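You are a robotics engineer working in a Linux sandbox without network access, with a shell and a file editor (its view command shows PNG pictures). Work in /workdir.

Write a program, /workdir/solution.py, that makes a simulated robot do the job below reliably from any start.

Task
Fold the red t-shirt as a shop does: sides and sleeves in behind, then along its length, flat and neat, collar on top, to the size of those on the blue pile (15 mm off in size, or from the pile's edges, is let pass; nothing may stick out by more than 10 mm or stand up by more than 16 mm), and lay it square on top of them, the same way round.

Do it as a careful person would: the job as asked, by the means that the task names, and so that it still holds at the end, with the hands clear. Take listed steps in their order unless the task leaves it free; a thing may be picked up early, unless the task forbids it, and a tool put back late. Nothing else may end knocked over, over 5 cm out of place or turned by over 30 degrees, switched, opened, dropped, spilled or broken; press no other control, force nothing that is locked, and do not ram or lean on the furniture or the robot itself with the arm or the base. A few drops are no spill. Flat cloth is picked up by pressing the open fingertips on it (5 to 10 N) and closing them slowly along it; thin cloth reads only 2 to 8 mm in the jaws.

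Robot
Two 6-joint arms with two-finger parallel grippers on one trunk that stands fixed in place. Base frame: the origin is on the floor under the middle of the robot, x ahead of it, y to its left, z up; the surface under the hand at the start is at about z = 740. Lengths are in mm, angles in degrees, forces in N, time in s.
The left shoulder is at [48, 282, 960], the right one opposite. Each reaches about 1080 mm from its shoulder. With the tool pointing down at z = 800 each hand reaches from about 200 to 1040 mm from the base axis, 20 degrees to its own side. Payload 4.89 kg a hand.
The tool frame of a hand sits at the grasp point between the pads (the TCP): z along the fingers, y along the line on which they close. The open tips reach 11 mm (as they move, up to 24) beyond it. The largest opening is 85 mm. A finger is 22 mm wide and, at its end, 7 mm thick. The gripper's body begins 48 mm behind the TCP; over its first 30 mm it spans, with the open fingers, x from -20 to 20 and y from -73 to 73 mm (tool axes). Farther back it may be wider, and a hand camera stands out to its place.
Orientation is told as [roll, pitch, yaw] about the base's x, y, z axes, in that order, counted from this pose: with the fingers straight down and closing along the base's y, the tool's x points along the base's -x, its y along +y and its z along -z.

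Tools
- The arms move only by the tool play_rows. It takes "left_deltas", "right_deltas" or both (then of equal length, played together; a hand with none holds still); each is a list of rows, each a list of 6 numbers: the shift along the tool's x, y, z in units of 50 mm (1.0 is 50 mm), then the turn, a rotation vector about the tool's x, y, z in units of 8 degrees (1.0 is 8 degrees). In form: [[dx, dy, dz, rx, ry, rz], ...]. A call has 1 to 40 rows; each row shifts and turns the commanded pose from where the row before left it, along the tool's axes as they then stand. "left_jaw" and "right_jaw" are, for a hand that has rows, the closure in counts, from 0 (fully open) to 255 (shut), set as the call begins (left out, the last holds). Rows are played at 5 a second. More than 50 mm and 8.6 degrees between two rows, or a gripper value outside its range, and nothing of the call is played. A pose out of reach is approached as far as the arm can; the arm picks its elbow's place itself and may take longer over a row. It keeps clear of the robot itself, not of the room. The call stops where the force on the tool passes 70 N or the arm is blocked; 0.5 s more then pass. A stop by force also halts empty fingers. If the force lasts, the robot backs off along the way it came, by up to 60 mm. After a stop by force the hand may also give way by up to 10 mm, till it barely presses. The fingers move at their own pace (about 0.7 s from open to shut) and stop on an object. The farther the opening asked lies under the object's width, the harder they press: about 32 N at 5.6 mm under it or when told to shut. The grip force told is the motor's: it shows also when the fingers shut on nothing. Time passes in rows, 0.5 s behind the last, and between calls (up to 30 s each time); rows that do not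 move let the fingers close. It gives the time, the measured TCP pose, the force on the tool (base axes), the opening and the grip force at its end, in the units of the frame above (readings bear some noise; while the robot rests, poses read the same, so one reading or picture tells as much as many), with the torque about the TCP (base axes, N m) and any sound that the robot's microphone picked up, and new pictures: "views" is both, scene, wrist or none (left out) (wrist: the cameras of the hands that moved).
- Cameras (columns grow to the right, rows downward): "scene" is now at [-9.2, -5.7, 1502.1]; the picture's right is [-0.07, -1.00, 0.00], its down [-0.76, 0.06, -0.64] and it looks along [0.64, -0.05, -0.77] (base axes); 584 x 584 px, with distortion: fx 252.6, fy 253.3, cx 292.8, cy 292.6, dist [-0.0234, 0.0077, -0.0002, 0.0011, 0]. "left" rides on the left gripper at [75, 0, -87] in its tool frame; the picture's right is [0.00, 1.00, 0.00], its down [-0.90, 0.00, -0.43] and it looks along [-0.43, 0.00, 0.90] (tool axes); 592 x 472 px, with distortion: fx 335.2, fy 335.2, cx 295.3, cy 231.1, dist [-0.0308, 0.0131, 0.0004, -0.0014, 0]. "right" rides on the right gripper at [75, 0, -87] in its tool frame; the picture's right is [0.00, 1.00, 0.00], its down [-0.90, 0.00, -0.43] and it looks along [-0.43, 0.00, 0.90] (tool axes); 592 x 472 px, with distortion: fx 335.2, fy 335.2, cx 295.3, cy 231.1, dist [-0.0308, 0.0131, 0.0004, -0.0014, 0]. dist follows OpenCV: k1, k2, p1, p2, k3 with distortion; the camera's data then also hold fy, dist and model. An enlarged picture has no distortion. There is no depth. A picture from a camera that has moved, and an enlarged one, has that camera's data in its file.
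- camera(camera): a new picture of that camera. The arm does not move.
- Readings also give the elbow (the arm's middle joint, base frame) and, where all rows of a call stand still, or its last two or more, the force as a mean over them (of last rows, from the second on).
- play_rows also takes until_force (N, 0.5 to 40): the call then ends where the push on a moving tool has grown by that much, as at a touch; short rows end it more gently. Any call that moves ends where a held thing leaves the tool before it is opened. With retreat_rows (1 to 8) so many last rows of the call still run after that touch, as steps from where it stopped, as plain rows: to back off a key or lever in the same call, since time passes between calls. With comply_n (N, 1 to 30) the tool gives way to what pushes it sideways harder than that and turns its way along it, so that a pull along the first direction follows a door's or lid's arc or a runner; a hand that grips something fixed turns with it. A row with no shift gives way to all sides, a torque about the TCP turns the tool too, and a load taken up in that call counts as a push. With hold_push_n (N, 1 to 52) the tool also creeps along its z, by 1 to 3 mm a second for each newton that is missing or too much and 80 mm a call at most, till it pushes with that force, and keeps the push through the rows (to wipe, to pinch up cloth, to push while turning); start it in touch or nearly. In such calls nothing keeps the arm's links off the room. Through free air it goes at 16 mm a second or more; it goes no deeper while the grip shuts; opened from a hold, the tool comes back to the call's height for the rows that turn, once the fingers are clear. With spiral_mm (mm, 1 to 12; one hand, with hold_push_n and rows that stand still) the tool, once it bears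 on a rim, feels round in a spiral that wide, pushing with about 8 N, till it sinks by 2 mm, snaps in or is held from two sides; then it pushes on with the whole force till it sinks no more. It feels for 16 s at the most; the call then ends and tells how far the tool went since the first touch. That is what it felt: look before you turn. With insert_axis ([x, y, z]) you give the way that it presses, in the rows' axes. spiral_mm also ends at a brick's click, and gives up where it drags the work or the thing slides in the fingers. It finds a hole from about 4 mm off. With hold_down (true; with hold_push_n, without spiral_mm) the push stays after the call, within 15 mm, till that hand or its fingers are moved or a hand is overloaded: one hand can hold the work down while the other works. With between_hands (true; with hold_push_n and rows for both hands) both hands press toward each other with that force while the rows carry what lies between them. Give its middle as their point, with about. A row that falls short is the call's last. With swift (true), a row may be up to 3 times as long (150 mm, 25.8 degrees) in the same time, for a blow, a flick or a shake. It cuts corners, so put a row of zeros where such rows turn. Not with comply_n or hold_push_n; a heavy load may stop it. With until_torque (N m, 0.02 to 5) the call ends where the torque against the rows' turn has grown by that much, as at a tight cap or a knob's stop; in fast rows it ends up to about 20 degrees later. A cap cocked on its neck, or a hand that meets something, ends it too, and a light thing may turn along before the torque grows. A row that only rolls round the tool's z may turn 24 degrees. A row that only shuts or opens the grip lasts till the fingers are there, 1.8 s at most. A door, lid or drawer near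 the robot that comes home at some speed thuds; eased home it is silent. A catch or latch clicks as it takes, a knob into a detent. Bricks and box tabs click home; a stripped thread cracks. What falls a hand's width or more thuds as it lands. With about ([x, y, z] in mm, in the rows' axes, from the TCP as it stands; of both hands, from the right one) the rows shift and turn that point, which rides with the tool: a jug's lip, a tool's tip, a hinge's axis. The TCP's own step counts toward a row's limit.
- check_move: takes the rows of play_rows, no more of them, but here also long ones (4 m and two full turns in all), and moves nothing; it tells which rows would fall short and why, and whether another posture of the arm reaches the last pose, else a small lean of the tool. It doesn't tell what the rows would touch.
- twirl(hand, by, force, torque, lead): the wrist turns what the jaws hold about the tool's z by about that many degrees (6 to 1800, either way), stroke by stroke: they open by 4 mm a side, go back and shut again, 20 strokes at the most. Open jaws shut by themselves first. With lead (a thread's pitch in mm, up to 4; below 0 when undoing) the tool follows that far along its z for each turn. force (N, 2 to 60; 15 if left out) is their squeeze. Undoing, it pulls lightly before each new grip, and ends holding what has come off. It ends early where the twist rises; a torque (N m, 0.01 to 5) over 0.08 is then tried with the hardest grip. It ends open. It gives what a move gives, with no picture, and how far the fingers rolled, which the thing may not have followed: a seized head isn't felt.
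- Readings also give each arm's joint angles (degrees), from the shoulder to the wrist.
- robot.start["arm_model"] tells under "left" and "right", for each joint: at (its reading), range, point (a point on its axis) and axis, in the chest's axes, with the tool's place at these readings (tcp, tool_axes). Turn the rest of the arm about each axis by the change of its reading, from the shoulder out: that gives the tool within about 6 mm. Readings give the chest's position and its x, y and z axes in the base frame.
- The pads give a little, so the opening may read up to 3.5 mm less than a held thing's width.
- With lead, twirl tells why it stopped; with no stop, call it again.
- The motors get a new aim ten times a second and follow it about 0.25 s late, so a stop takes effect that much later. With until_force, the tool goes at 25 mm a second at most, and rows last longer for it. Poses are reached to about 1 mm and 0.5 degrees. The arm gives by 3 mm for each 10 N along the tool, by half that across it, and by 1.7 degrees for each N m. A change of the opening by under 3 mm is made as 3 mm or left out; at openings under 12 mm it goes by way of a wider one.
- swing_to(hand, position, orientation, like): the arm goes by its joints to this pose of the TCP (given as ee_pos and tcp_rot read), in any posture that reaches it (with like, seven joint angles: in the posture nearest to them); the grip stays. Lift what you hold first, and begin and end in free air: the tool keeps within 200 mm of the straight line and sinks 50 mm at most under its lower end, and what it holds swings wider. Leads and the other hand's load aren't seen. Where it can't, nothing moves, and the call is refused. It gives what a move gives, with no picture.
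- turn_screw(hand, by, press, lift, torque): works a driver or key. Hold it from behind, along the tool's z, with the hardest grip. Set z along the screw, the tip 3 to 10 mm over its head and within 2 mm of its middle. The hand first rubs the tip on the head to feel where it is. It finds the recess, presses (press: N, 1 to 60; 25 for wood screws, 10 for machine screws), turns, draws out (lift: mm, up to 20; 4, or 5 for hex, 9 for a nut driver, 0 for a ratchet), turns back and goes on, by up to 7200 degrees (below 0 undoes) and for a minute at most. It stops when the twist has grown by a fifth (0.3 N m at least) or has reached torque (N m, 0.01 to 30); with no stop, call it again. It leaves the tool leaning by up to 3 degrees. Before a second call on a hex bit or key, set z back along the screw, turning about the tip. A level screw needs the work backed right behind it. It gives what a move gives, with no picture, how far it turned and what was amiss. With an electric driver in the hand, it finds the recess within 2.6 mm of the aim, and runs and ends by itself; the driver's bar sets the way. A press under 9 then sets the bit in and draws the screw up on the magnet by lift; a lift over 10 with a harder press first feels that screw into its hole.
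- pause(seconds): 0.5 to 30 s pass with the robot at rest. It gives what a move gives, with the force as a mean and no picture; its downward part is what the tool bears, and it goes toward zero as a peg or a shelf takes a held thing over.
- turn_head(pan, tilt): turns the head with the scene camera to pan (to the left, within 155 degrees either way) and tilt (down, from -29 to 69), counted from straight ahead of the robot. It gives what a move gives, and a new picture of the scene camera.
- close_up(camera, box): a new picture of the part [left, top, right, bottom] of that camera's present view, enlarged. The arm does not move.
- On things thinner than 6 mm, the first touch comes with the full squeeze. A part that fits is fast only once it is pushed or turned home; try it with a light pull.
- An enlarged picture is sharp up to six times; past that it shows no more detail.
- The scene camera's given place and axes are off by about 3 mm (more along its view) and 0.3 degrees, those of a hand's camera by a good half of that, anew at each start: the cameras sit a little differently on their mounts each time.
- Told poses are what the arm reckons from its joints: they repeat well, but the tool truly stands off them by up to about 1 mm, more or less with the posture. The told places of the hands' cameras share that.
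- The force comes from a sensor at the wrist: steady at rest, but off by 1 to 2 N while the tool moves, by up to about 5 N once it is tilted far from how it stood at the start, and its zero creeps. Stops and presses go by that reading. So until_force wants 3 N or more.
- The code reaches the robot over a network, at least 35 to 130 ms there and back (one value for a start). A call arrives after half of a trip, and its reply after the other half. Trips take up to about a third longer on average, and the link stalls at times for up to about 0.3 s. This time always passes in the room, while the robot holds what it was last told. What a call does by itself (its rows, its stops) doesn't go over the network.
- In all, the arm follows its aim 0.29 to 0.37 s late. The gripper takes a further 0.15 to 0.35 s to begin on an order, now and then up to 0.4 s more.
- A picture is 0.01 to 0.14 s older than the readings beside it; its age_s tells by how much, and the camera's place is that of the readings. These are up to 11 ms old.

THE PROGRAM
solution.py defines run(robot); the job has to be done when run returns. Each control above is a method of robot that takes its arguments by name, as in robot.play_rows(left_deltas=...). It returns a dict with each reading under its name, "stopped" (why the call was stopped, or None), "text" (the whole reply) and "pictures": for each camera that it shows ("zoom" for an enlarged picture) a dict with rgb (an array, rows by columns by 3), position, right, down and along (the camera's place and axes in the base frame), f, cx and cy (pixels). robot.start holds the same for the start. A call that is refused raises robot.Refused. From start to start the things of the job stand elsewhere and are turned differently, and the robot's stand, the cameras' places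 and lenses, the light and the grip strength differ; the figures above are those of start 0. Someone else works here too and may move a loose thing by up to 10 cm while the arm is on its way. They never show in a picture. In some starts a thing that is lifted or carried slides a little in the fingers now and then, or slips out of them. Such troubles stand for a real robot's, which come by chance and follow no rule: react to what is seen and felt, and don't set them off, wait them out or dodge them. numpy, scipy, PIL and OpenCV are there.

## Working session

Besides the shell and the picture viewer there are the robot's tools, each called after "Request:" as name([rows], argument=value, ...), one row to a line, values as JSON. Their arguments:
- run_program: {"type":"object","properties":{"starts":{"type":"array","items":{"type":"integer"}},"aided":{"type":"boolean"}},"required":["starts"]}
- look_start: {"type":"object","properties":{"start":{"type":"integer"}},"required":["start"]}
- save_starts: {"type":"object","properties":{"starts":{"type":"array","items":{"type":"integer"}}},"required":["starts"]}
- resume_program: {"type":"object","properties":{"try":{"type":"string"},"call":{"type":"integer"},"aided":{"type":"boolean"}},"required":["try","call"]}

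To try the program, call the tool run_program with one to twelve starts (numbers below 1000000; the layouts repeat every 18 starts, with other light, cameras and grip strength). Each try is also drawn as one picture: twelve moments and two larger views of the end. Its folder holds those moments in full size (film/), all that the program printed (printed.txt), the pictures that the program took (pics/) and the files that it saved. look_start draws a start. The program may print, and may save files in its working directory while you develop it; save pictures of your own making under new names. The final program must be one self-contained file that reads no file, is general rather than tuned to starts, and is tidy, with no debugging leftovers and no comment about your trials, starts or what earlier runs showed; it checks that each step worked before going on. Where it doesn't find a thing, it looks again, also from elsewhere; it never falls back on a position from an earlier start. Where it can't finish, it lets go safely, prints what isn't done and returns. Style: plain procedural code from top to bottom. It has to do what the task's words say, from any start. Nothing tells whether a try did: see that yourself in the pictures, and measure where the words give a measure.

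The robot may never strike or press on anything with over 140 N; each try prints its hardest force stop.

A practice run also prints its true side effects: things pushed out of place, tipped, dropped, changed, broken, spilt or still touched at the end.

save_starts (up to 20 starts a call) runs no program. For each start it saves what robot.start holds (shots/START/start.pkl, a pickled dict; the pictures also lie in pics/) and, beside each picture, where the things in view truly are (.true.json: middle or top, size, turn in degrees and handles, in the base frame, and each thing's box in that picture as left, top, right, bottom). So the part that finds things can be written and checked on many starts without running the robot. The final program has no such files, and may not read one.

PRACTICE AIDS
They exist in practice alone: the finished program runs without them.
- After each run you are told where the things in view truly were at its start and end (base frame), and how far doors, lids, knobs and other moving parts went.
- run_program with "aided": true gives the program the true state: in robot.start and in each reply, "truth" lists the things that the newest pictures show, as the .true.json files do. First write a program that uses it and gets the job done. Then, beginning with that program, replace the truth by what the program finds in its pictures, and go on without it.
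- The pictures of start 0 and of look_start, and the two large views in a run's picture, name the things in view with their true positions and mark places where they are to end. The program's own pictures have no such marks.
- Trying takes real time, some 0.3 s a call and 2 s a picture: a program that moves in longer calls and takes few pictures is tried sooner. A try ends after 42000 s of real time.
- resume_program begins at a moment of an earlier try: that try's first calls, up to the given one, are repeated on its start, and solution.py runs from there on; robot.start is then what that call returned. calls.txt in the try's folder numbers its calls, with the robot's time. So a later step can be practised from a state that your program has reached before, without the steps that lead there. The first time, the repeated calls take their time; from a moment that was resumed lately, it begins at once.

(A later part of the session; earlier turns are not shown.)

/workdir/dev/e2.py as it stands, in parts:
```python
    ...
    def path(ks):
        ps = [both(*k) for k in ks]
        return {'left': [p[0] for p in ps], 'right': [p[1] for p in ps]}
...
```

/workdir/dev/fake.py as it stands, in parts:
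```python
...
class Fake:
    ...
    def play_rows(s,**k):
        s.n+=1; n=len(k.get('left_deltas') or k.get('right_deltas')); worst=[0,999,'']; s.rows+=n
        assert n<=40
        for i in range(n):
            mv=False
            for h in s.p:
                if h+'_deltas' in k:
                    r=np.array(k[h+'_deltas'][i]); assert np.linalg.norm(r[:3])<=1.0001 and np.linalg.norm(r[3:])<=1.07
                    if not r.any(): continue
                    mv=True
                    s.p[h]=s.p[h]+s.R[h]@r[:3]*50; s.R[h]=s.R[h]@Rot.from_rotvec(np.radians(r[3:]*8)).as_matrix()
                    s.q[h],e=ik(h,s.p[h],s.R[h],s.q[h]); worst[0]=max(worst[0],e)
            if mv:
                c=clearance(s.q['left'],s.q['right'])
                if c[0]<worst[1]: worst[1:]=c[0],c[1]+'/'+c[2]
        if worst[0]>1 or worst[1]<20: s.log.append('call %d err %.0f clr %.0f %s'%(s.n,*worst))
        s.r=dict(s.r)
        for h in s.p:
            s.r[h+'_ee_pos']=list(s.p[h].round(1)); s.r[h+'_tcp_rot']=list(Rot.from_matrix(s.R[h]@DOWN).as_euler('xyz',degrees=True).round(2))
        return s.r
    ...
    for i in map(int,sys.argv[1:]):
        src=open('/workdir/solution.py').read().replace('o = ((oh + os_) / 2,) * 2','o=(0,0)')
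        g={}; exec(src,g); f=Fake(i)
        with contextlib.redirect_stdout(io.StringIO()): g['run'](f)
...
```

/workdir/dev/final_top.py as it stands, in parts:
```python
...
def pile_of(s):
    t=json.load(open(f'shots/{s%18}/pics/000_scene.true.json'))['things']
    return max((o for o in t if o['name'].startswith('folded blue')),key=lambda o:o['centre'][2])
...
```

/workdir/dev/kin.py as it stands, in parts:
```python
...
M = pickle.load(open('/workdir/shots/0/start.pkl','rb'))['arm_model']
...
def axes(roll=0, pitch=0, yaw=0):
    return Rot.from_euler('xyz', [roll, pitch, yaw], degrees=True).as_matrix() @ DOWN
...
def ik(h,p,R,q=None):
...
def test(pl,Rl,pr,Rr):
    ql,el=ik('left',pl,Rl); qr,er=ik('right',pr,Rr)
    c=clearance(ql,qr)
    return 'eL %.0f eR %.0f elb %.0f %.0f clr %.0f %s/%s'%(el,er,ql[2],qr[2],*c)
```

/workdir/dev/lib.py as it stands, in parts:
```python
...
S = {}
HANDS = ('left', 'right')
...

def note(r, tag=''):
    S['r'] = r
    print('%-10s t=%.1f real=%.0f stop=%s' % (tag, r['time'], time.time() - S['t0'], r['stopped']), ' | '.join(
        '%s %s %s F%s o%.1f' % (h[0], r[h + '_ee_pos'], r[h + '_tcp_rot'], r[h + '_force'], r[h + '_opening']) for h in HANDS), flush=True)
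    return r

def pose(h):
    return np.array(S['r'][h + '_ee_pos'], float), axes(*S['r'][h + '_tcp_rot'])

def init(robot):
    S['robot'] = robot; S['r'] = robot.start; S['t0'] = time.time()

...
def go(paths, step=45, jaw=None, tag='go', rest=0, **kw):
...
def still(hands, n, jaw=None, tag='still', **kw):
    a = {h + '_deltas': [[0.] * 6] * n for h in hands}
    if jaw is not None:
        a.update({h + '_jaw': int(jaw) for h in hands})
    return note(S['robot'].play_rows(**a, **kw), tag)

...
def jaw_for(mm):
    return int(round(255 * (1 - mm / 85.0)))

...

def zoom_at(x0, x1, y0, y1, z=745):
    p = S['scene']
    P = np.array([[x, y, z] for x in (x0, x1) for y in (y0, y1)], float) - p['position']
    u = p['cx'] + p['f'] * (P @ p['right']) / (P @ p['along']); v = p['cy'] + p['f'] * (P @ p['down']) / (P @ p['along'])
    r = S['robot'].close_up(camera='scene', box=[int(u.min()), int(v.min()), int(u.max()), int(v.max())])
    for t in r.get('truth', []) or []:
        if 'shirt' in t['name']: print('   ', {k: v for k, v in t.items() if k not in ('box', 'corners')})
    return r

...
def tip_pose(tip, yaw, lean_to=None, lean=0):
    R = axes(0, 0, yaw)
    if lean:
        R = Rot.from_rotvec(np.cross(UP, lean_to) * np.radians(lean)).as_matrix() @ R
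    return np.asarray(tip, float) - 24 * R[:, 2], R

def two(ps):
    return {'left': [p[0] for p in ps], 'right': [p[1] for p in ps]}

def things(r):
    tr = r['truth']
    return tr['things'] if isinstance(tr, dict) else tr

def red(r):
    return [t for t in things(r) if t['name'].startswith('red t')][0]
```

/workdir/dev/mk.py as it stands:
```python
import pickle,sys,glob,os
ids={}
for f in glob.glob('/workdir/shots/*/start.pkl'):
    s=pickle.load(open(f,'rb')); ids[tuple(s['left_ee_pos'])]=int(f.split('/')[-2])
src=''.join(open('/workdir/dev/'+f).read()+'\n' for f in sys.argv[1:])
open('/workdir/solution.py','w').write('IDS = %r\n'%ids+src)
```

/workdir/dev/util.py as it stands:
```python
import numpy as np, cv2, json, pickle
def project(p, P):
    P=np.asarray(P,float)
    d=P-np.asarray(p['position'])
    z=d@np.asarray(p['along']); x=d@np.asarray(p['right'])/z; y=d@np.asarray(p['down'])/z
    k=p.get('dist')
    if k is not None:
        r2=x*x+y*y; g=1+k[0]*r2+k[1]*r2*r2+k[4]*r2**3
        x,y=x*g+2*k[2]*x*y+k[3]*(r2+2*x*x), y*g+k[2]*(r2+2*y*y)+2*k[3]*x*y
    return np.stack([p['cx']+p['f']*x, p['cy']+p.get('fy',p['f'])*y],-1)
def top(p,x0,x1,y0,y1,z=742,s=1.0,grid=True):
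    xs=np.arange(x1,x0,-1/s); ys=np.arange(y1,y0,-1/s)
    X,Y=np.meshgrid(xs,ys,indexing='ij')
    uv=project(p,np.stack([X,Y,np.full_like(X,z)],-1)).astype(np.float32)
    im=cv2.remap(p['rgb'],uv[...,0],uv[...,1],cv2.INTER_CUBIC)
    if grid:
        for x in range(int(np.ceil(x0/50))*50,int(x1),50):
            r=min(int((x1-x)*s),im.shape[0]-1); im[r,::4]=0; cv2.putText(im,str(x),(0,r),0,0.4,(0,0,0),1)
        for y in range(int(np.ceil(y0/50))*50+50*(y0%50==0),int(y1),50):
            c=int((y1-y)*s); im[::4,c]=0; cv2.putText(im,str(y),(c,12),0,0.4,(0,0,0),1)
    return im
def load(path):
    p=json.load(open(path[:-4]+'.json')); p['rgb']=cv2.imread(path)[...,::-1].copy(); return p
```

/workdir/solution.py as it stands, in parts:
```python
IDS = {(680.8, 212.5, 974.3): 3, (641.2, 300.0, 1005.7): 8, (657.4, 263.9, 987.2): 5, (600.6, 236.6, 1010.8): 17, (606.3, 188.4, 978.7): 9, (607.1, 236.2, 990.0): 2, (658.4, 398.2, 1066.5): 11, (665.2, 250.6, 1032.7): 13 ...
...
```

View /workdir/dev/t.png

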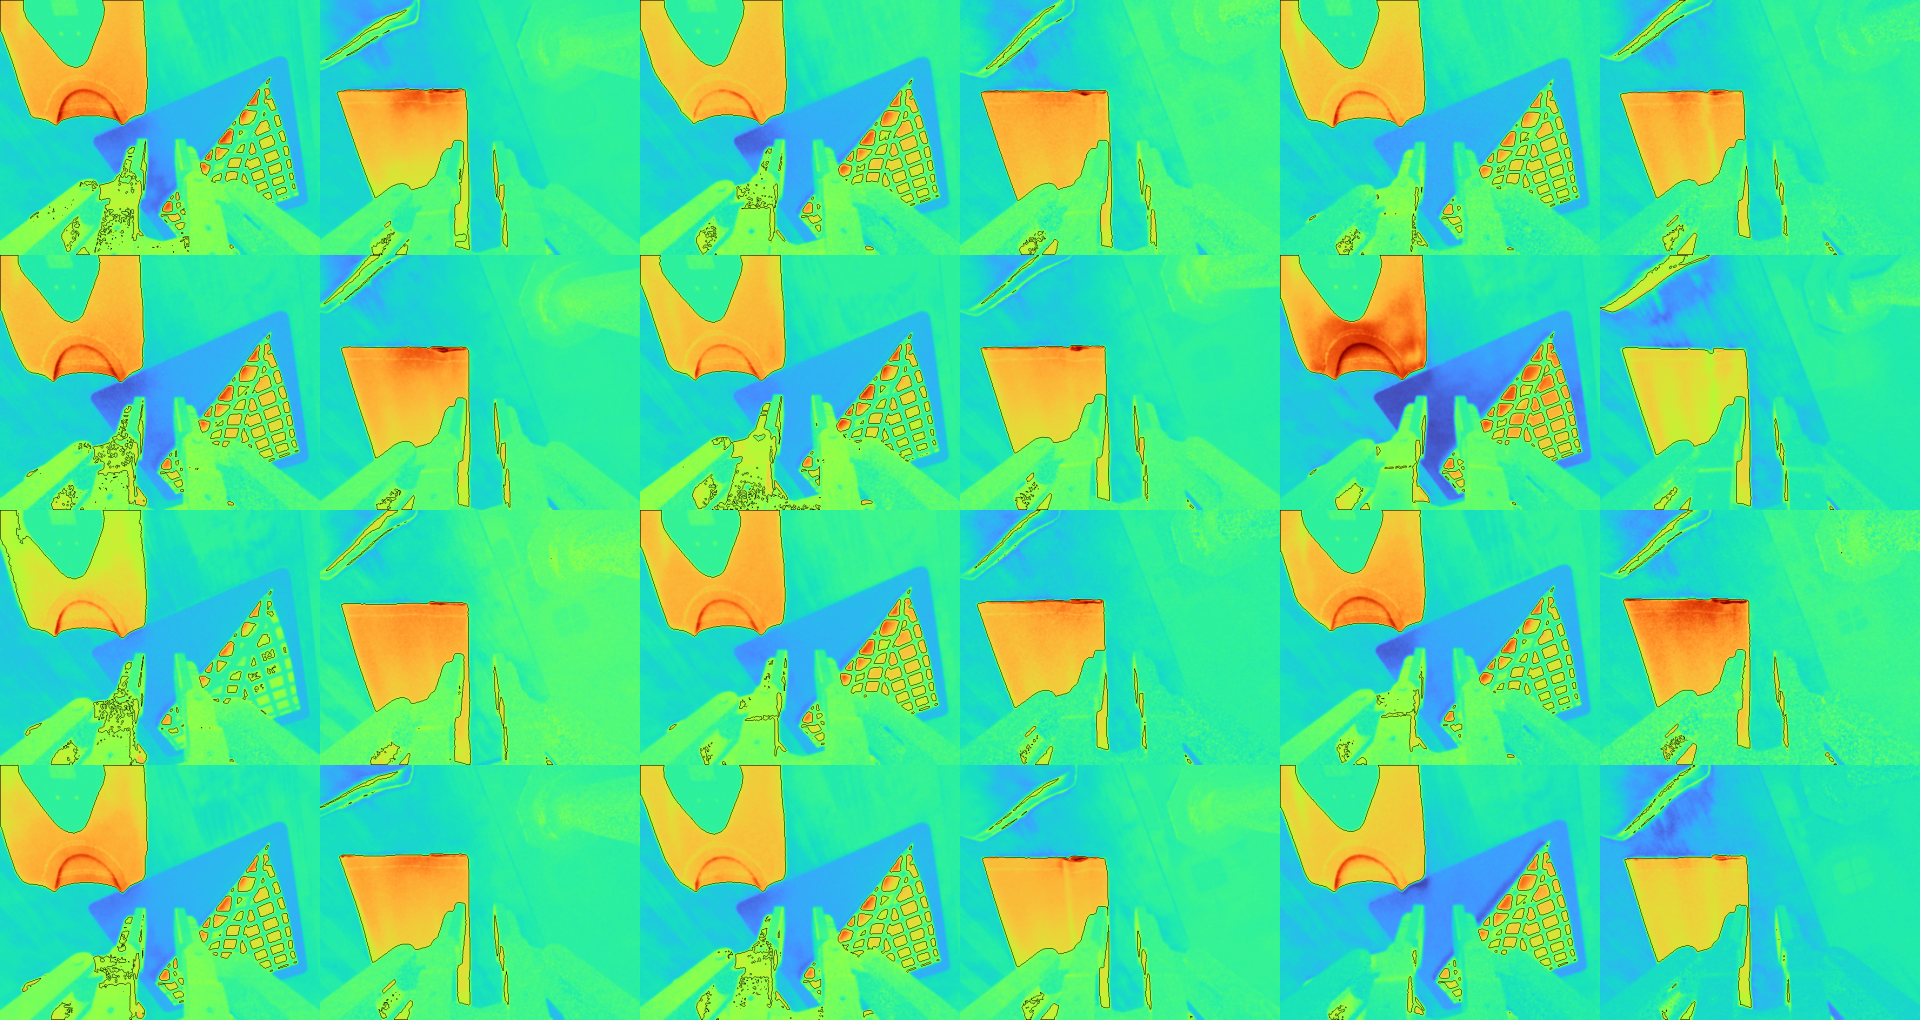

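```bash
cd /workdir; cat > dev/k2.py <<'E'
import sys,json; sys.path.insert(0,'dev')
from kin import *
from final_top import pile_of
UP=np.array([0,0,1.])
def frame(th):
    d = np.array([np.cos(np.radians(th)), np.sin(np.radians(th)), 0]); return d, np.array([-d[1], d[0], 0])
def side(p,th,v,lean,out):
    d,n=frame(th); o=[]
    for s in (1,-1):
        R=Rot.from_rotvec(np.cross(UP,-d)*np.radians(lean)).as_matrix()@Rot.from_rotvec(np.cross(UP,s*n)*np.radians(out)).as_matrix()@axes(0,0,th-90*s)
        o+= [p+s*n*v-24*R[:,2],R]
    return o
print([ (j,M['left']['range'][j]) for j in J])
for s in range(18):
    o=pile_of(s); psi=o['yaw']+90; A,B=frame(psi); P=np.array([*o['centre'][:2],781.])
    print(s,P[:2],psi)
    for lean in (15,25,35,45):
        print('    ',lean,test(*side(P-70*A+UP*18,psi,45,lean,6)))
E
python3 dev/k2.py | head -100
```

```text
[(0, [-170.0, 170.0]), (1, [-95.0, 112.0]), (3, [2.0, 164.0]), (4, [-66.0, 273.0]), (5, [-170.0, 170.0]), (6, [-175.0, 175.0])]
0 [ 504. -330.] -2.0
     15 eL 0 eR 0 elb 78 154 clr 8 box/box
     25 eL 0 eR 0 elb 82 161 clr 8 box/box
     35 eL 0 eR 49 elb 85 164 clr 32 box/box
     45 eL 0 eR 64 elb 86 164 clr 39 box/box
1 [ 599. -222.] 6.0
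     15 eL 0 eR 0 elb 86 135 clr 8 box/box
     25 eL 0 eR 0 elb 90 142 clr 8 box/box
     35 eL 0 eR 0 elb 92 147 clr 8 box/box
     45 eL 0 eR 0 elb 94 151 clr 8 box/box
2 [ 588. -289.] 2.0
     15 eL 0 eR 0 elb 76 140 clr 8 box/box
     25 eL 0 eR 0 elb 80 147 clr 8 box/box
     35 eL 0 eR 0 elb 84 152 clr 8 box/box
     45 eL 0 eR 0 elb 85 156 clr 8 box/box
3 [ 497. -349.] 4.0
     15 eL 0 eR 0 elb 72 153 clr 8 box/box
     25 eL 0 eR 0 elb 76 161 clr 8 box/box
     35 eL 0 eR 56 elb 78 164 clr 25 w2/upper
     45 eL 0 eR 104 elb 78 164 clr 10 w2/upper
4 [ 536. -236.] 1.0
     15 eL 0 eR 0 elb 92 146 clr 8 box/box
     25 eL 0 eR 0 elb 96 152 clr 8 box/box
     35 eL 0 eR 0 elb 98 158 clr 8 box/box
     45 eL 0 eR 0 elb 99 161 clr 8 box/box
5 [ 531. -291.] 0.0
     15 eL 0 eR 0 elb 83 149 clr 8 box/box
     25 eL 0 eR 0 elb 87 156 clr 8 box/box
     35 eL 0 eR 0 elb 89 162 clr 8 box/box
     45 eL 0 eR 14 elb 91 164 clr 13 box/box
6 [ 554. -337.] 4.0
     15 eL 0 eR 0 elb 69 145 clr 8 box/box
     25 eL 0 eR 0 elb 73 152 clr 8 box/box
     35 eL 0 eR 0 elb 76 159 clr 8 box/box
     45 eL 0 eR 0 elb 77 163 clr 8 box/box
7 [ 605. -235.] 5.0
     15 eL 0 eR 0 elb 83 135 clr 8 box/box
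     25 eL 0 eR 0 elb 87 142 clr 8 box/box
     35 eL 0 eR 0 elb 90 147 clr 8 box/box
     45 eL 0 eR 0 elb 91 151 clr 8 box/box
8 [ 599. -283.] 4.0
     15 eL 0 eR 0 elb 75 137 clr 8 box/box
     25 eL 0 eR 0 elb 79 144 clr 8 box/box
     35 eL 0 eR 0 elb 82 150 clr 8 box/box
     45 eL 0 eR 0 elb 84 154 clr 8 box/box
9 [ 498. -340.] -8.0
     15 eL 0 eR 0 elb 79 155 clr 8 box/box
     25 eL 0 eR 0 elb 83 163 clr 8 box/box
     35 eL 0 eR 64 elb 87 164 clr 36 box/box
     45 eL 0 eR 87 elb 88 164 clr 41 box/w2
10 [ 547. -323.] 2.0
     15 eL 0 eR 0 elb 74 146 clr 8 box/box
     25 eL 0 eR 0 elb 78 154 clr 8 box/box
     35 eL 0 eR 0 elb 80 160 clr 8 box/box
     45 eL 0 eR 3 elb 82 164 clr 10 box/box
11 [ 550. -176.] 7.0
     15 eL 0 eR 0 elb 98 140 clr 8 box/box
     25 eL 0 eR 0 elb 102 147 clr 8 box/box
     35 eL 0 eR 0 elb 104 152 clr 8 box/box
     45 eL 0 eR 0 elb 105 155 clr 8 box/box
12 [ 508. -332.] 2.0
     15 eL 0 eR 0 elb 76 152 clr 8 box/box
     25 eL 0 eR 0 elb 79 160 clr 8 box/box
     35 eL 0 eR 36 elb 82 164 clr 27 box/box
     45 eL 0 eR 76 elb 83 164 clr 32 w2/upper
13 [ 498. -295.] 6.0
     15 eL 0 eR 0 elb 83 153 clr 8 box/box
     25 eL 0 eR 0 elb 85 160 clr 8 box/box
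     35 eL 0 eR 40 elb 87 164 clr 29 box/box
     45 eL 0 eR 76 elb 88 164 clr 39 w2/upper
14 [ 546. -233.] 1.0
     15 eL 0 eR 0 elb 91 144 clr 8 box/box
     25 eL 0 eR 0 elb 95 151 clr 8 box/box
     35 eL 0 eR 0 elb 98 156 clr 8 box/box
     45 eL 0 eR 0 elb 99 159 clr 8 box/box
15 [ 495. -287.] -10.0
     15 eL 0 eR 0 elb 90 154 clr 8 box/box
     25 eL 0 eR 0 elb 94 161 clr 8 box/box
     35 eL 0 eR 27 elb 98 164 clr 12 box/box
     45 eL 0 eR 37 elb 99 164 clr 12 box/box
16 [ 500. -292.] -3.0
     15 eL 0 eR 0 elb 86 154 clr 8 box/box
     25 eL 0 eR 0 elb 90 161 clr 8 box/box
     35 eL 0 eR 36 elb 93 164 clr 21 box/box
     45 eL 0 eR 50 elb 94 164 clr 23 box/box
17 [ 613. -231.] 4.0
     15 eL 0 eR 0 elb 83 134 clr 8 box/box
     25 eL 0 eR 0 elb 87 140 clr 8 box/box
     35 eL 0 eR 0 elb 91 146 clr 8 box/box
     45 eL 0 eR 0 elb 92 149 clr 8 box/box
```

```bash
cd /workdir; cat > dev/see.py <<'E'
def ground(pic, pixels, z):
    """Base-frame x, y of pixels that show points at height z."""
    lens = np.array([[pic['f'], 0, pic['cx']], [0, pic.get('fy', pic['f']), pic['cy']], [0, 0, 1]])
    flat = cv2.undistortPoints(np.asarray(pixels, float).reshape(-1, 1, 2), lens, np.asarray(pic.get('dist', np.zeros(5)), float))[:, 0]
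    rays = np.asarray(pic['along']) + np.outer(flat[:, 0], pic['right']) + np.outer(flat[:, 1], pic['down'])
    return (np.asarray(pic['position']) + rays * ((z - pic['position'][2]) / rays[:, 2:]))[:, :2]

def tint(rgb, colour):
    r, g, b = np.log(cv2.GaussianBlur(rgb.astype(np.float32), (0, 0), 1) + 8).transpose(2, 0, 1)
    return r + b - 2 * g if colour == 'red' else b - r

def blob(mask):
    mask = cv2.morphologyEx(mask.astype(np.uint8), cv2.MORPH_OPEN, np.ones((3, 3), np.uint8))
    found, _ = cv2.findContours(mask, cv2.RETR_EXTERNAL, cv2.CHAIN_APPROX_NONE)
    return max(found, key=cv2.contourArea) if found else None

def outline(pic, colour, z, rows=250):
    index = tint(pic['rgb'][:rows], colour)
    edge = blob(index > (0.17 if colour == 'red' else 0.5))
    if edge is None: return np.zeros((0, 2))
    inside = cv2.drawContours(np.zeros(index.shape, np.uint8), [edge], 0, 1, -1)
    ring = cv2.dilate(inside, np.ones((25, 25), np.uint8)) > cv2.dilate(inside, np.ones((9, 9), np.uint8))
    if ring.any():
        edge = blob(index > (np.median(index[inside > 0]) + np.median(index[ring])) / 2)
    px = edge[:, 0]
    keep = (px > 2).all(1) & (px < np.array(index.shape[::-1]) - 3).all(1)
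    return ground(pic, px[keep], z) if keep.any() else np.zeros((0, 2))

def fit_strip(pts, C, th):
    for _ in range(2):
        d, n = frame(th)
        u, v = (pts - C[:2]) @ d[:2], (pts - C[:2]) @ n[:2]
        body = (u > -180) & (u < 140)
        lines = [np.polyfit(u[body & (s * v > 60)], v[body & (s * v > 60)], 1) for s in (1, -1)]
        hem = np.median(u[(u < -170) & (abs(v) < 60)])
        top = np.max(u[abs(v) < 70])
        C = C + d * (hem + 195) + n * (lines[0][1] + lines[1][1]) / 2
        th += np.degrees(lines[0][0] + lines[1][0]) / 2
    return C, th, lines[0][1] - lines[1][1], top - hem, (lines[0][0] - lines[1][0]) * 390
E
cat > dev/e4.py <<'E'
VAR = {  # g, open2, toe, dab, stretch, release
 0: (25, 55, 0, 0, 0, 'up'), 1: (34, 55, 0, 0, 0, 'wipe'), 2: (43, 55, 0, 0, 0, 'up'),
 3: (25, 70, 0, 0, 0, 'wipe'), 4: (34, 70, 0, 0, 0, 'up'), 5: (43, 70, 0, 0, 0, 'wipe'),
 6: (34, 55, 10, 0, 0, 'up'), 7: (34, 62, 0, 1, 0, 'wipe'), 8: (43, 62, 0, 1, 0, 'up'),
 9: (25, 62, 15, 0, 0, 'wipe'), 10: (43, 62, 8, 0, 0, 'up'), 11: (34, 62, 0, 0, 5, 'wipe')}

def over(p, th, height):
    d, n = frame(th)
    R = tip_pose(p, th, d, 8)[1]
    return np.asarray(p) + UP * height - R @ [75, 0, -87], R

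def run(robot):
    init(robot); S['scene'] = robot.start['pictures']['scene']
    sid = IDS[tuple(robot.start['left_ee_pos'])]
    g, open2, toe, dab, stretch, release = VAR[sid]
    log('variant', sid, VAR[sid])
    t = red(robot.start)
    x0, c = t['own_corners'][0][0], t['neck'][1]
    pile = max((t for t in things(robot.start) if t['name'].startswith('folded blue')), key=lambda t: t['centre'][2])
    psi = pile['yaw'] + 90
    A, B = frame(psi)
    P = np.array([*pile['centre'][:2], 781.])
    view = lambda tag: zoom_at(x0 - 60, x0 + 440, c - 380, c + 300, tag=tag)
    T = 740.; us, uh, V = 355, 16, 91
    view('start')
    go({'left': [over([x0 + 290, c + 20, T], 0, 340)], 'right': [over(P, 0, 380)]}, step=49, jaw=jaw_for(34), views='wrist', tag='survey')
    go(two([(tip_pose([x0 + us - 15, c + 50, T + 170], 0), tip_pose([x0 + uh + 50, c + 20, T + 170], 0))]), step=49, views='wrist', tag='hover1')
    go(two([(tip_pose([x0 + us, c + V, z], 0), tip_pose([x0 + uh, c + V, z], 0)) for z in (790, 747)]), step=49)
    still(HANDS, 4, hold_push_n=7)
    still(HANDS, 2, jaw=255, hold_push_n=7, tag='pinch1')
    TH = 65
    D, N = frame(TH)
    C = np.array([x0 + 150, c + 72, T])
    def bar(mid, th, lean=0, offs=(0, 0)):
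        d, n = frame(th)
        half = (us - uh + 3) / 2
        return tip_pose(mid + d * half + n * offs[0], th, n, lean), tip_pose(mid - d * half + n * offs[1], th, n, lean)
    def at(d, h, lean=0, offs=(0, 0)):
        return bar(C + D * ((us + uh) / 2 - 197) + N * (d - 90) + UP * h, TH, lean, offs)
    m0 = np.array([x0 + (us + uh) / 2, c + V, T])
    go(two([bar(m0 + UP * 50, 0)]), step=30, jaw=255, views='wrist', tag='lift1')
    hang = C + D * ((us + uh) / 2 - 197) + N * 80 + UP * 325
    go(two([bar((m0 + (hang - m0) * f) * [1, 1, 0] + UP * (T + h), TH * f) for f, h in ((.1, 120), (.25, 185), (.45, 245), (.7, 295), (1, 325))]), step=45, tag='hang1')
    go(two([at(100, 295), at(-110, 95)]), step=30, views='wrist', tag='flap')
    t = red(view('flap'))
    oc = np.array(t['own_corners'])
    oh, os_ = (oc[1] - C) @ N + 90 - 60, (oc[2] - C) @ N + 90 - 141
    log('offsets hem, sleeve', oh, os_, 'along', (oc[1] - C) @ D, (oc[2] - C) @ D)
    o = ((oh + os_) / 2,) * 2
    go(two([at(-50, 140, 0, o), at(0, 158, 0, o)]), step=30, views='wrist', tag='upright')
    end = 172
    go(two([at(30, 135, 0, o), at(100, 75, 17, o), at(150, 25, 35, o), at(end, 11, 35, o)]), step=25, views='wrist', tag='laid1')
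    still(HANDS, 1, jaw=jaw_for(20))
    C = C + N * (o[0] + 7)
    go(two([at(end + 35, 60, 35, o), (tip_pose(C + D * 138 + UP * 170, TH), tip_pose(C - D * 102 + UP * 170, TH))]), step=49)
    r = still(HANDS, 1, jaw=jaw_for(85 if dab else open2), views='wrist', tag='strip')
    view('strip')
    try:
        pts = np.vstack([outline(r['pictures'][h], 'red', 746) for h in HANDS])
        C2, TH2, W, L, taper = fit_strip(pts, C, TH)
        log('strip', (C2 - C) @ D, (C2 - C) @ N, TH2, W, L, taper)
        assert np.linalg.norm(C2 - C) < 20 and 160 < W < 190
        C, TH = C2, TH2
    except Exception as e:
        log('strip failed', repr(e)); W = 173
    D, N = frame(TH)
    um = 190
    v = W / 2 - g
    out0 = max(0, np.degrees(np.arcsin((120 - 2 * v) / 248)))
    def mid(p, th, lean=0, out=out0, v=v):
        d, n = frame(th)
        ps = []
        for s in (1, -1):
            R = Rot.from_rotvec(np.cross(UP, -d) * np.radians(lean)).as_matrix() @ tip_pose(p, th - 90 * s, s * n, out)[1]
            ps.append((p + s * n * v - 24 * R[:, 2], R))
        return ps
    M = C + D * (um - 195)
    go(two([(tip_pose(C + D * 100 + N * 90 + UP * 150, TH - 90), tip_pose(C - D * 80 - N * 90 + UP * 150, TH + 90))]), step=49)
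    if dab:
        for u in (318, 55):
            Q = C + D * (u - 195)
            go(two([mid(Q + UP * 45, TH, 0, 0, W / 2 - 7), mid(Q + UP * 2, TH, 0, 0, W / 2 - 7)]), step=49)
            still(HANDS, 5, hold_push_n=22, views='wrist', tag='dab')
            go(two([mid(Q + UP * 45, TH, 0, 0, W / 2 - 7)]), step=49)
    go(two([mid(M + UP * 100, TH)]), step=49, jaw=jaw_for(open2), views='wrist', tag='hover2')
    go(two([mid(M + UP * 9, TH)]), step=49)
    still(HANDS, 4, hold_push_n=7, tag='press2')
    still(HANDS, 2, jaw=255, hold_push_n=7, views='wrist', tag='pinch2')
    v2 = v + stretch / 2
    go(two([mid(M + UP * 60, TH, 0, out0, v2)]), step=30, jaw=255, tag='lift2')
    out = out0 + toe
    go(two([mid(M + UP * 210, TH, 0, out, v2)]), step=35, views='wrist', tag='hang2')
    top = M + UP * 210
    view('hang2')
    pv = lambda tag: zoom_at(P[0] - 140, P[0] + 160, P[1] - 150, P[1] + 150, 790, tag=tag)
    far = P + A * 122 + UP * (205 - open2 / 2)
    via = far + B * 190
    go(two([mid(top + (via - top) * f, TH + (psi - TH) * f, 25 * f, out, v2) for f in np.linspace(0, 1, 10)[1:]] + [mid(far + B * 100, psi, 25, out, v2)]), step=35, views='wrist', tag='via')
    go(two([mid(far, psi, 25, out, v2)]), step=35, views='both', tag='far')
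    ae = -99 + open2 / 2
    hd = (50 - open2) / 2
    he = 18 if release == 'up' else 15
    go(two([mid(P + A * a + UP * h, psi, l, out0 + toe * k, v2) for a, h, l, k in ((110, 160 + hd, 25, 1), (60, 135 + hd, 25, 1), (-15, 80, 22, .7), (ae + 12, 32, 20, .2), (ae, he, 20, 0))]), step=25, views='wrist', tag='laid2')
    still(HANDS, 1, jaw=jaw_for(26), views='wrist', tag='opened')
    if release == 'wipe':
        go(two([mid(P + A * a + UP * h, psi, l) for a, h, l in ((ae - 3, 25, 20), (-115, 25, 8))]), step=15)
    a = -115 if release == 'wipe' else ae - 15
    go(two([mid(P + A * a + UP * 65, psi, 8 if release == 'wipe' else 18), mid(P + A * -40 + UP * 150, psi, 0)]), step=45, views='wrist', tag='off')
    a, b = mid(P + A * -40 + UP * 150, psi, 0)
    go(two([((a[0] + [0, 130, 30], None), (b[0] + [0, 0, 60], None)), ((a[0] + [0, 330, 50], None), over(P, 0, 380))]), step=49, views='wrist', tag='top')
    R = tip_pose(P, psi - 90, B, 45)[1]
    go({'left': [(P + B * 330 + UP * 150 - R @ [75, 0, -87], R)], 'right': [(pose('right')[0] + [150, -200, 0], None)]}, step=49, views='wrist', tag='side')
    pv('final')
E
python3 - <<'E'
s=open('/workdir/dev/lib.py').read()
s=s.replace('''def note(r, tag=''):
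    S['r'] = r
    print('%-10s''','''def log(*a):
    with open('log.txt', 'a') as f: print(*a, file=f)

def keep(r, tag):
    import json
    for k, p in r.get('pictures', {}).items():
        if r is S.get('fake'): continue
        cv2.imwrite('my_%s_%s.png' % (tag, k), p['rgb'][..., ::-1])
        json.dump({a: (b.tolist() if hasattr(b, 'tolist') else b) for a, b in p.items() if a != 'rgb'}, open('my_%s_%s.json' % (tag, k), 'w'))
    if r.get('pictures') and r is not S.get('fake'):
        for t in r.get('truth', []) or []:
            if 'shirt' in t['name']: log('TRUTH', tag, json.dumps({k: v for k, v in t.items() if k not in ('box',)}))

def note(r, tag=''):
    S['r'] = r
    keep(r, tag)
    log('%-10s''').replace(''' for h in HANDS), flush=True)''',''' for h in HANDS))''')
s=s.replace("def zoom_at(x0, x1, y0, y1, z=745):","def zoom_at(x0, x1, y0, y1, z=745, tag='zoom'):")
s=s.replace('''    for t in r.get('truth', []) or []:
        if 'shirt' in t['name']: print('   ', {k: v for k, v in t.items() if k not in ('box', 'corners')})
''','''    keep(r, tag)
''')
open('/workdir/dev/lib.py','w').write(s)
s=open('/workdir/dev/fake.py').read()
s=s.replace("g={}; exec(src,g); f=Fake(i)","g={}; exec(src,g); f=Fake(i); g['keep']=g['log']=lambda *a:None")
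s=s.replace("'o=(0,0)'","'o=(-28,-28)'").replace("worst[1]<20","worst[1]<10")
open('/workdir/dev/fake.py','w').write(s)
E
python3 dev/mk.py lib.py see.py e4.py; time python3 dev/fake.py 0 1 2 3 4 5 6 7 8 9 10 11
```

```text
0 161 []
1 165 ['call 2 err 320 clr 237 w2/link', 'call 3 err 213 clr 103 elbow/w2']
2 162 ['call 2 err 940 clr 263 w2/link', 'call 3 err 964 clr 169 link/fing', 'call 4 err 880 clr 88 cam/w2', 'call 7 err 839 clr 92 cam/w2', 'call 8 err 955 clr 115 fore/w3', 'call 9 err 745 clr 128 w1/w3', 'call 11 err 733 clr 292 fore/w2', 'call 12 err 658 clr 78 elbow/w3', 'call 14 err 641 clr 49 fore/w3', 'call 17 err 487 clr -7 w1/w2', 'call 18 err 152 clr -17 w1/w2', 'call 19 err 281 clr 27 box/w1', 'call 22 err 238 clr 24 box/w2', 'call 23 err 162 clr -79 w1/w2', 'call 25 err 284 clr -80 w1/w2', 'call 26 err 414 clr 155 w1/elbow', 'call 27 err 396 clr 49 w1/fore', 'call 29 err 329 clr 52 fore/w2', 'call 30 err 265 clr 35 w1/w2', 'call 31 err 122 clr 195 w1/w2']
3 163 []
4 160 []
5 164 ['call 2 err 114 clr 258 w2/link']
6 162 ['call 2 err 327 clr 247 link/link', 'call 3 err 218 clr 114 w2/w3']
7 190 ['call 2 err 320 clr 242 cam/link', 'call 3 err 213 clr 103 elbow/w2', 'call 18 err 247 clr 41 link/w2', 'call 20 err 248 clr 41 link/w2']
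8 188 ['call 2 err 940 clr 265 w2/link', 'call 3 err 964 clr 168 link/fing', 'call 4 err 880 clr 88 cam/w2', 'call 7 err 839 clr 92 cam/w2', 'call 8 err 955 clr 115 fore/w3', 'call 9 err 745 clr 128 w1/w3', 'call 11 err 733 clr 292 fore/w2', 'call 12 err 658 clr 78 elbow/w3', 'call 14 err 641 clr 49 fore/w3', 'call 17 err 487 clr -7 w1/w2', 'call 18 err 283 clr 7 w1/w2', 'call 20 err 208 clr 65 box/w2', 'call 21 err 273 clr -5 w2/w2', 'call 23 err 221 clr -5 w2/w2', 'call 24 err 209 clr -15 w1/w2', 'call 25 err 281 clr 27 box/w1', 'call 28 err 238 clr 24 box/w2', 'call 29 err 162 clr -79 w1/w2', 'call 31 err 280 clr -80 w1/w2', 'call 32 err 413 clr 153 w1/elbow', 'call 33 err 395 clr 53 w1/upper', 'call 35 err 332 clr 64 w1/fore', 'call 36 err 270 clr 34 w1/w2', 'call 37 err 127 clr 195 w1/w2']
9 171 []
10 161 ['call 2 err 327 clr 241 link/link', 'call 3 err 218 clr 114 w2/w3']
11 165 []
numpy/_core/fromnumeric.py:3860: RuntimeWarning: Mean of empty slice.
  return _methods._mean(a, axis=axis, dtype=dtype,
numpy/_core/_methods.py:144: RuntimeWarning: invalid value encountered in scalar divide
  ret = ret.dtype.type(ret / rcount)

real	0m12.235s
user	0m12.360s
sys	0m0.052s
```

```bash
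cd /workdir; cat > dev/k3.py <<'E'
import sys,json; sys.path.insert(0,'dev')
from kin import *
for h in (0,60,120,170,250,325):
    out=[]
    for y in (-65,0,85,170):
        q=None; best=None
        for x in range(600,1000,5):
            q,e=ik('left',[x,y,764+h],axes(0,0,0),q)
            if e>1: break
            best=x
        out.append(best)
    print(h,out)
for s in range(18):
    t=[o for o in json.load(open(f'shots/{s}/pics/000_scene.true.json'))['things'] if o['name'].startswith('red t')][0]
    print(s,t['own_corners'][0][0],t['neck'][1],end=' | ')
E
python3 dev/k3.py
```

```text
0 [845, 880, 920, 950]
60 [840, 875, 915, 945]
120 [830, 865, 905, 935]
170 [815, 850, 890, 920]
250 [780, 820, 865, 895]
325 [740, 785, 825, 860]
0 410.0 -65.0 | 1 510.0 35.0 | 2 510.0 -15.0 | 3 410.0 -65.0 | 4 460.0 35.0 | 5 460.0 -15.0 | 6 460.0 -65.0 | 7 510.0 35.0 | 8 510.0 -15.0 | 9 410.0 -65.0 | 10 460.0 -65.0 | 11 460.0 85.0 | 12 410.0 -65.0 | 13 410.0 -15.0 | 14 460.0 35.0 | 15 410.0 -15.0 | 16 410.0 -15.0 | 17 510.0 35.0 | 
```

```bash
cd /workdir; python3 - <<'E'
s=open('dev/e4.py').read()
s=s.replace("go({'left': [over([x0 + 290, c + 20, T], 0, 340)], 'right'","go({'left': [tip_pose([x0 + 250, c + 130, T + 230], 0, [-1, 0, 0], 5)], 'right'")
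s=s.replace("tip_pose([x0 + us - 15, c + 50, T + 170], 0)","tip_pose([x0 + us - 15, c + 70, T + 160], 0, [-1, 0, 0], 10)")
s=s.replace("tip_pose([x0 + uh + 50, c + 20, T + 170], 0)","tip_pose([x0 + uh + 20, c + 20, T + 170], 0)")
s=s.replace("""        for u in (318, 55):
            Q = C + D * (u - 195)
""","""        for u in (318, 55):
            Q = C + D * (u - 195)
            if u > 200 and x0 > 500: pass
""").replace("            if u > 200 and x0 > 500: pass\n","")
s=s.replace("7: (34, 62, 0, 1, 0, 'wipe'), 8: (43, 62, 0, 1, 0, 'up')","7: (34, 62, 0, 0, 0, 'wipe'), 8: (43, 62, 0, 0, 0, 'up')")
s=s.replace("0: (25, 55, 0, 0, 0, 'up')","0: (34, 55, 0, 1, 0, 'up')").replace("3: (25, 70, 0, 0, 0, 'wipe')","3: (25, 70, 0, 1, 0, 'wipe')")
open('dev/e4.py','w').write(s)
E
python3 dev/mk.py lib.py see.py e4.py; python3 dev/fake.py 0 1 2 3 4 5 6 7 8 9 10 11 2>/dev/null; head -5 dev/e4.py; ls *.txt *.png 2>/dev/null
```

```text
0 183 []
1 161 []
2 157 []
3 186 []
4 157 []
5 160 []
6 158 []
7 160 []
8 158 []
9 167 []
10 157 []
11 162 []
VAR = {  # g, open2, toe, dab, stretch, release
 0: (34, 55, 0, 1, 0, 'up'), 1: (34, 55, 0, 0, 0, 'wipe'), 2: (43, 55, 0, 0, 0, 'up'),
 3: (25, 70, 0, 1, 0, 'wipe'), 4: (34, 70, 0, 0, 0, 'up'), 5: (43, 70, 0, 0, 0, 'wipe'),
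 6: (34, 55, 10, 0, 0, 'up'), 7: (34, 62, 0, 0, 0, 'wipe'), 8: (43, 62, 0, 0, 0, 'up'),
 9: (25, 62, 15, 0, 0, 'wipe'), 10: (43, 62, 8, 0, 0, 'up'), 11: (34, 62, 0, 0, 5, 'wipe')}
```

```bash
cd /workdir; cat > dev/t1.py <<'E'
import sys,glob,json; sys.path.insert(0,'dev')
from util import *
g={}; exec(open('solution.py').read(),g)
for s in range(12):
    t=[o for o in json.load(open(f'shots/{s%18}/pics/000_scene.true.json'))['things'] if o['name'].startswith('red t')][0]
    x0,c=t['own_corners'][0][0],t['neck'][1]
    D,N=g['frame'](65); C=np.array([x0+150,c+75,740])-21*N
    pts=np.vstack([g['outline'](load(sorted(glob.glob(f'runs/004_start{s}/pics/01[34]_{k}.png'))[0]),'red',746) for k in ('left','right')])
    C2,th,W,L,tp=g['fit_strip'](pts,C,65)
    print(s,np.round([(C2-C)@D,(C2-C)@N,th,W,L,tp],1))
E
python3 dev/t1.py
```

```text
0 [ -2.2  -2.   65.8 169.6 392.9  -9.8]
1 [ -2.   -5.3  64.8 168.1 391.6  -6.3]
2 [-2.000e-01 -1.060e+01  6.470e+01  1.691e+02  3.951e+02  6.300e+00]
3 [  0.9  -6.   63.9 172.8 392.4   1.5]
4 [  0.8  -7.1  65.  164.7 392.9  -3.9]
5 [  2.4  -4.8  64.6 171.9 388.8   5.9]
6 [  2.8  -2.9  64.6 169.4 393.   -2.1]
7 [ -0.7  -7.5  65.7 168.4 391.5  -5.3]
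8 [ -1.5  -9.   63.5 167.7 388.1   4.4]
9 [ -1.   -1.   63.7 176.4 396.   13.5]
10 [  1.3  -6.   64.9 164.8 391.3  -6.4]
11 [  0.6  -1.3  64.3 166.7 394.9   1. ]
```

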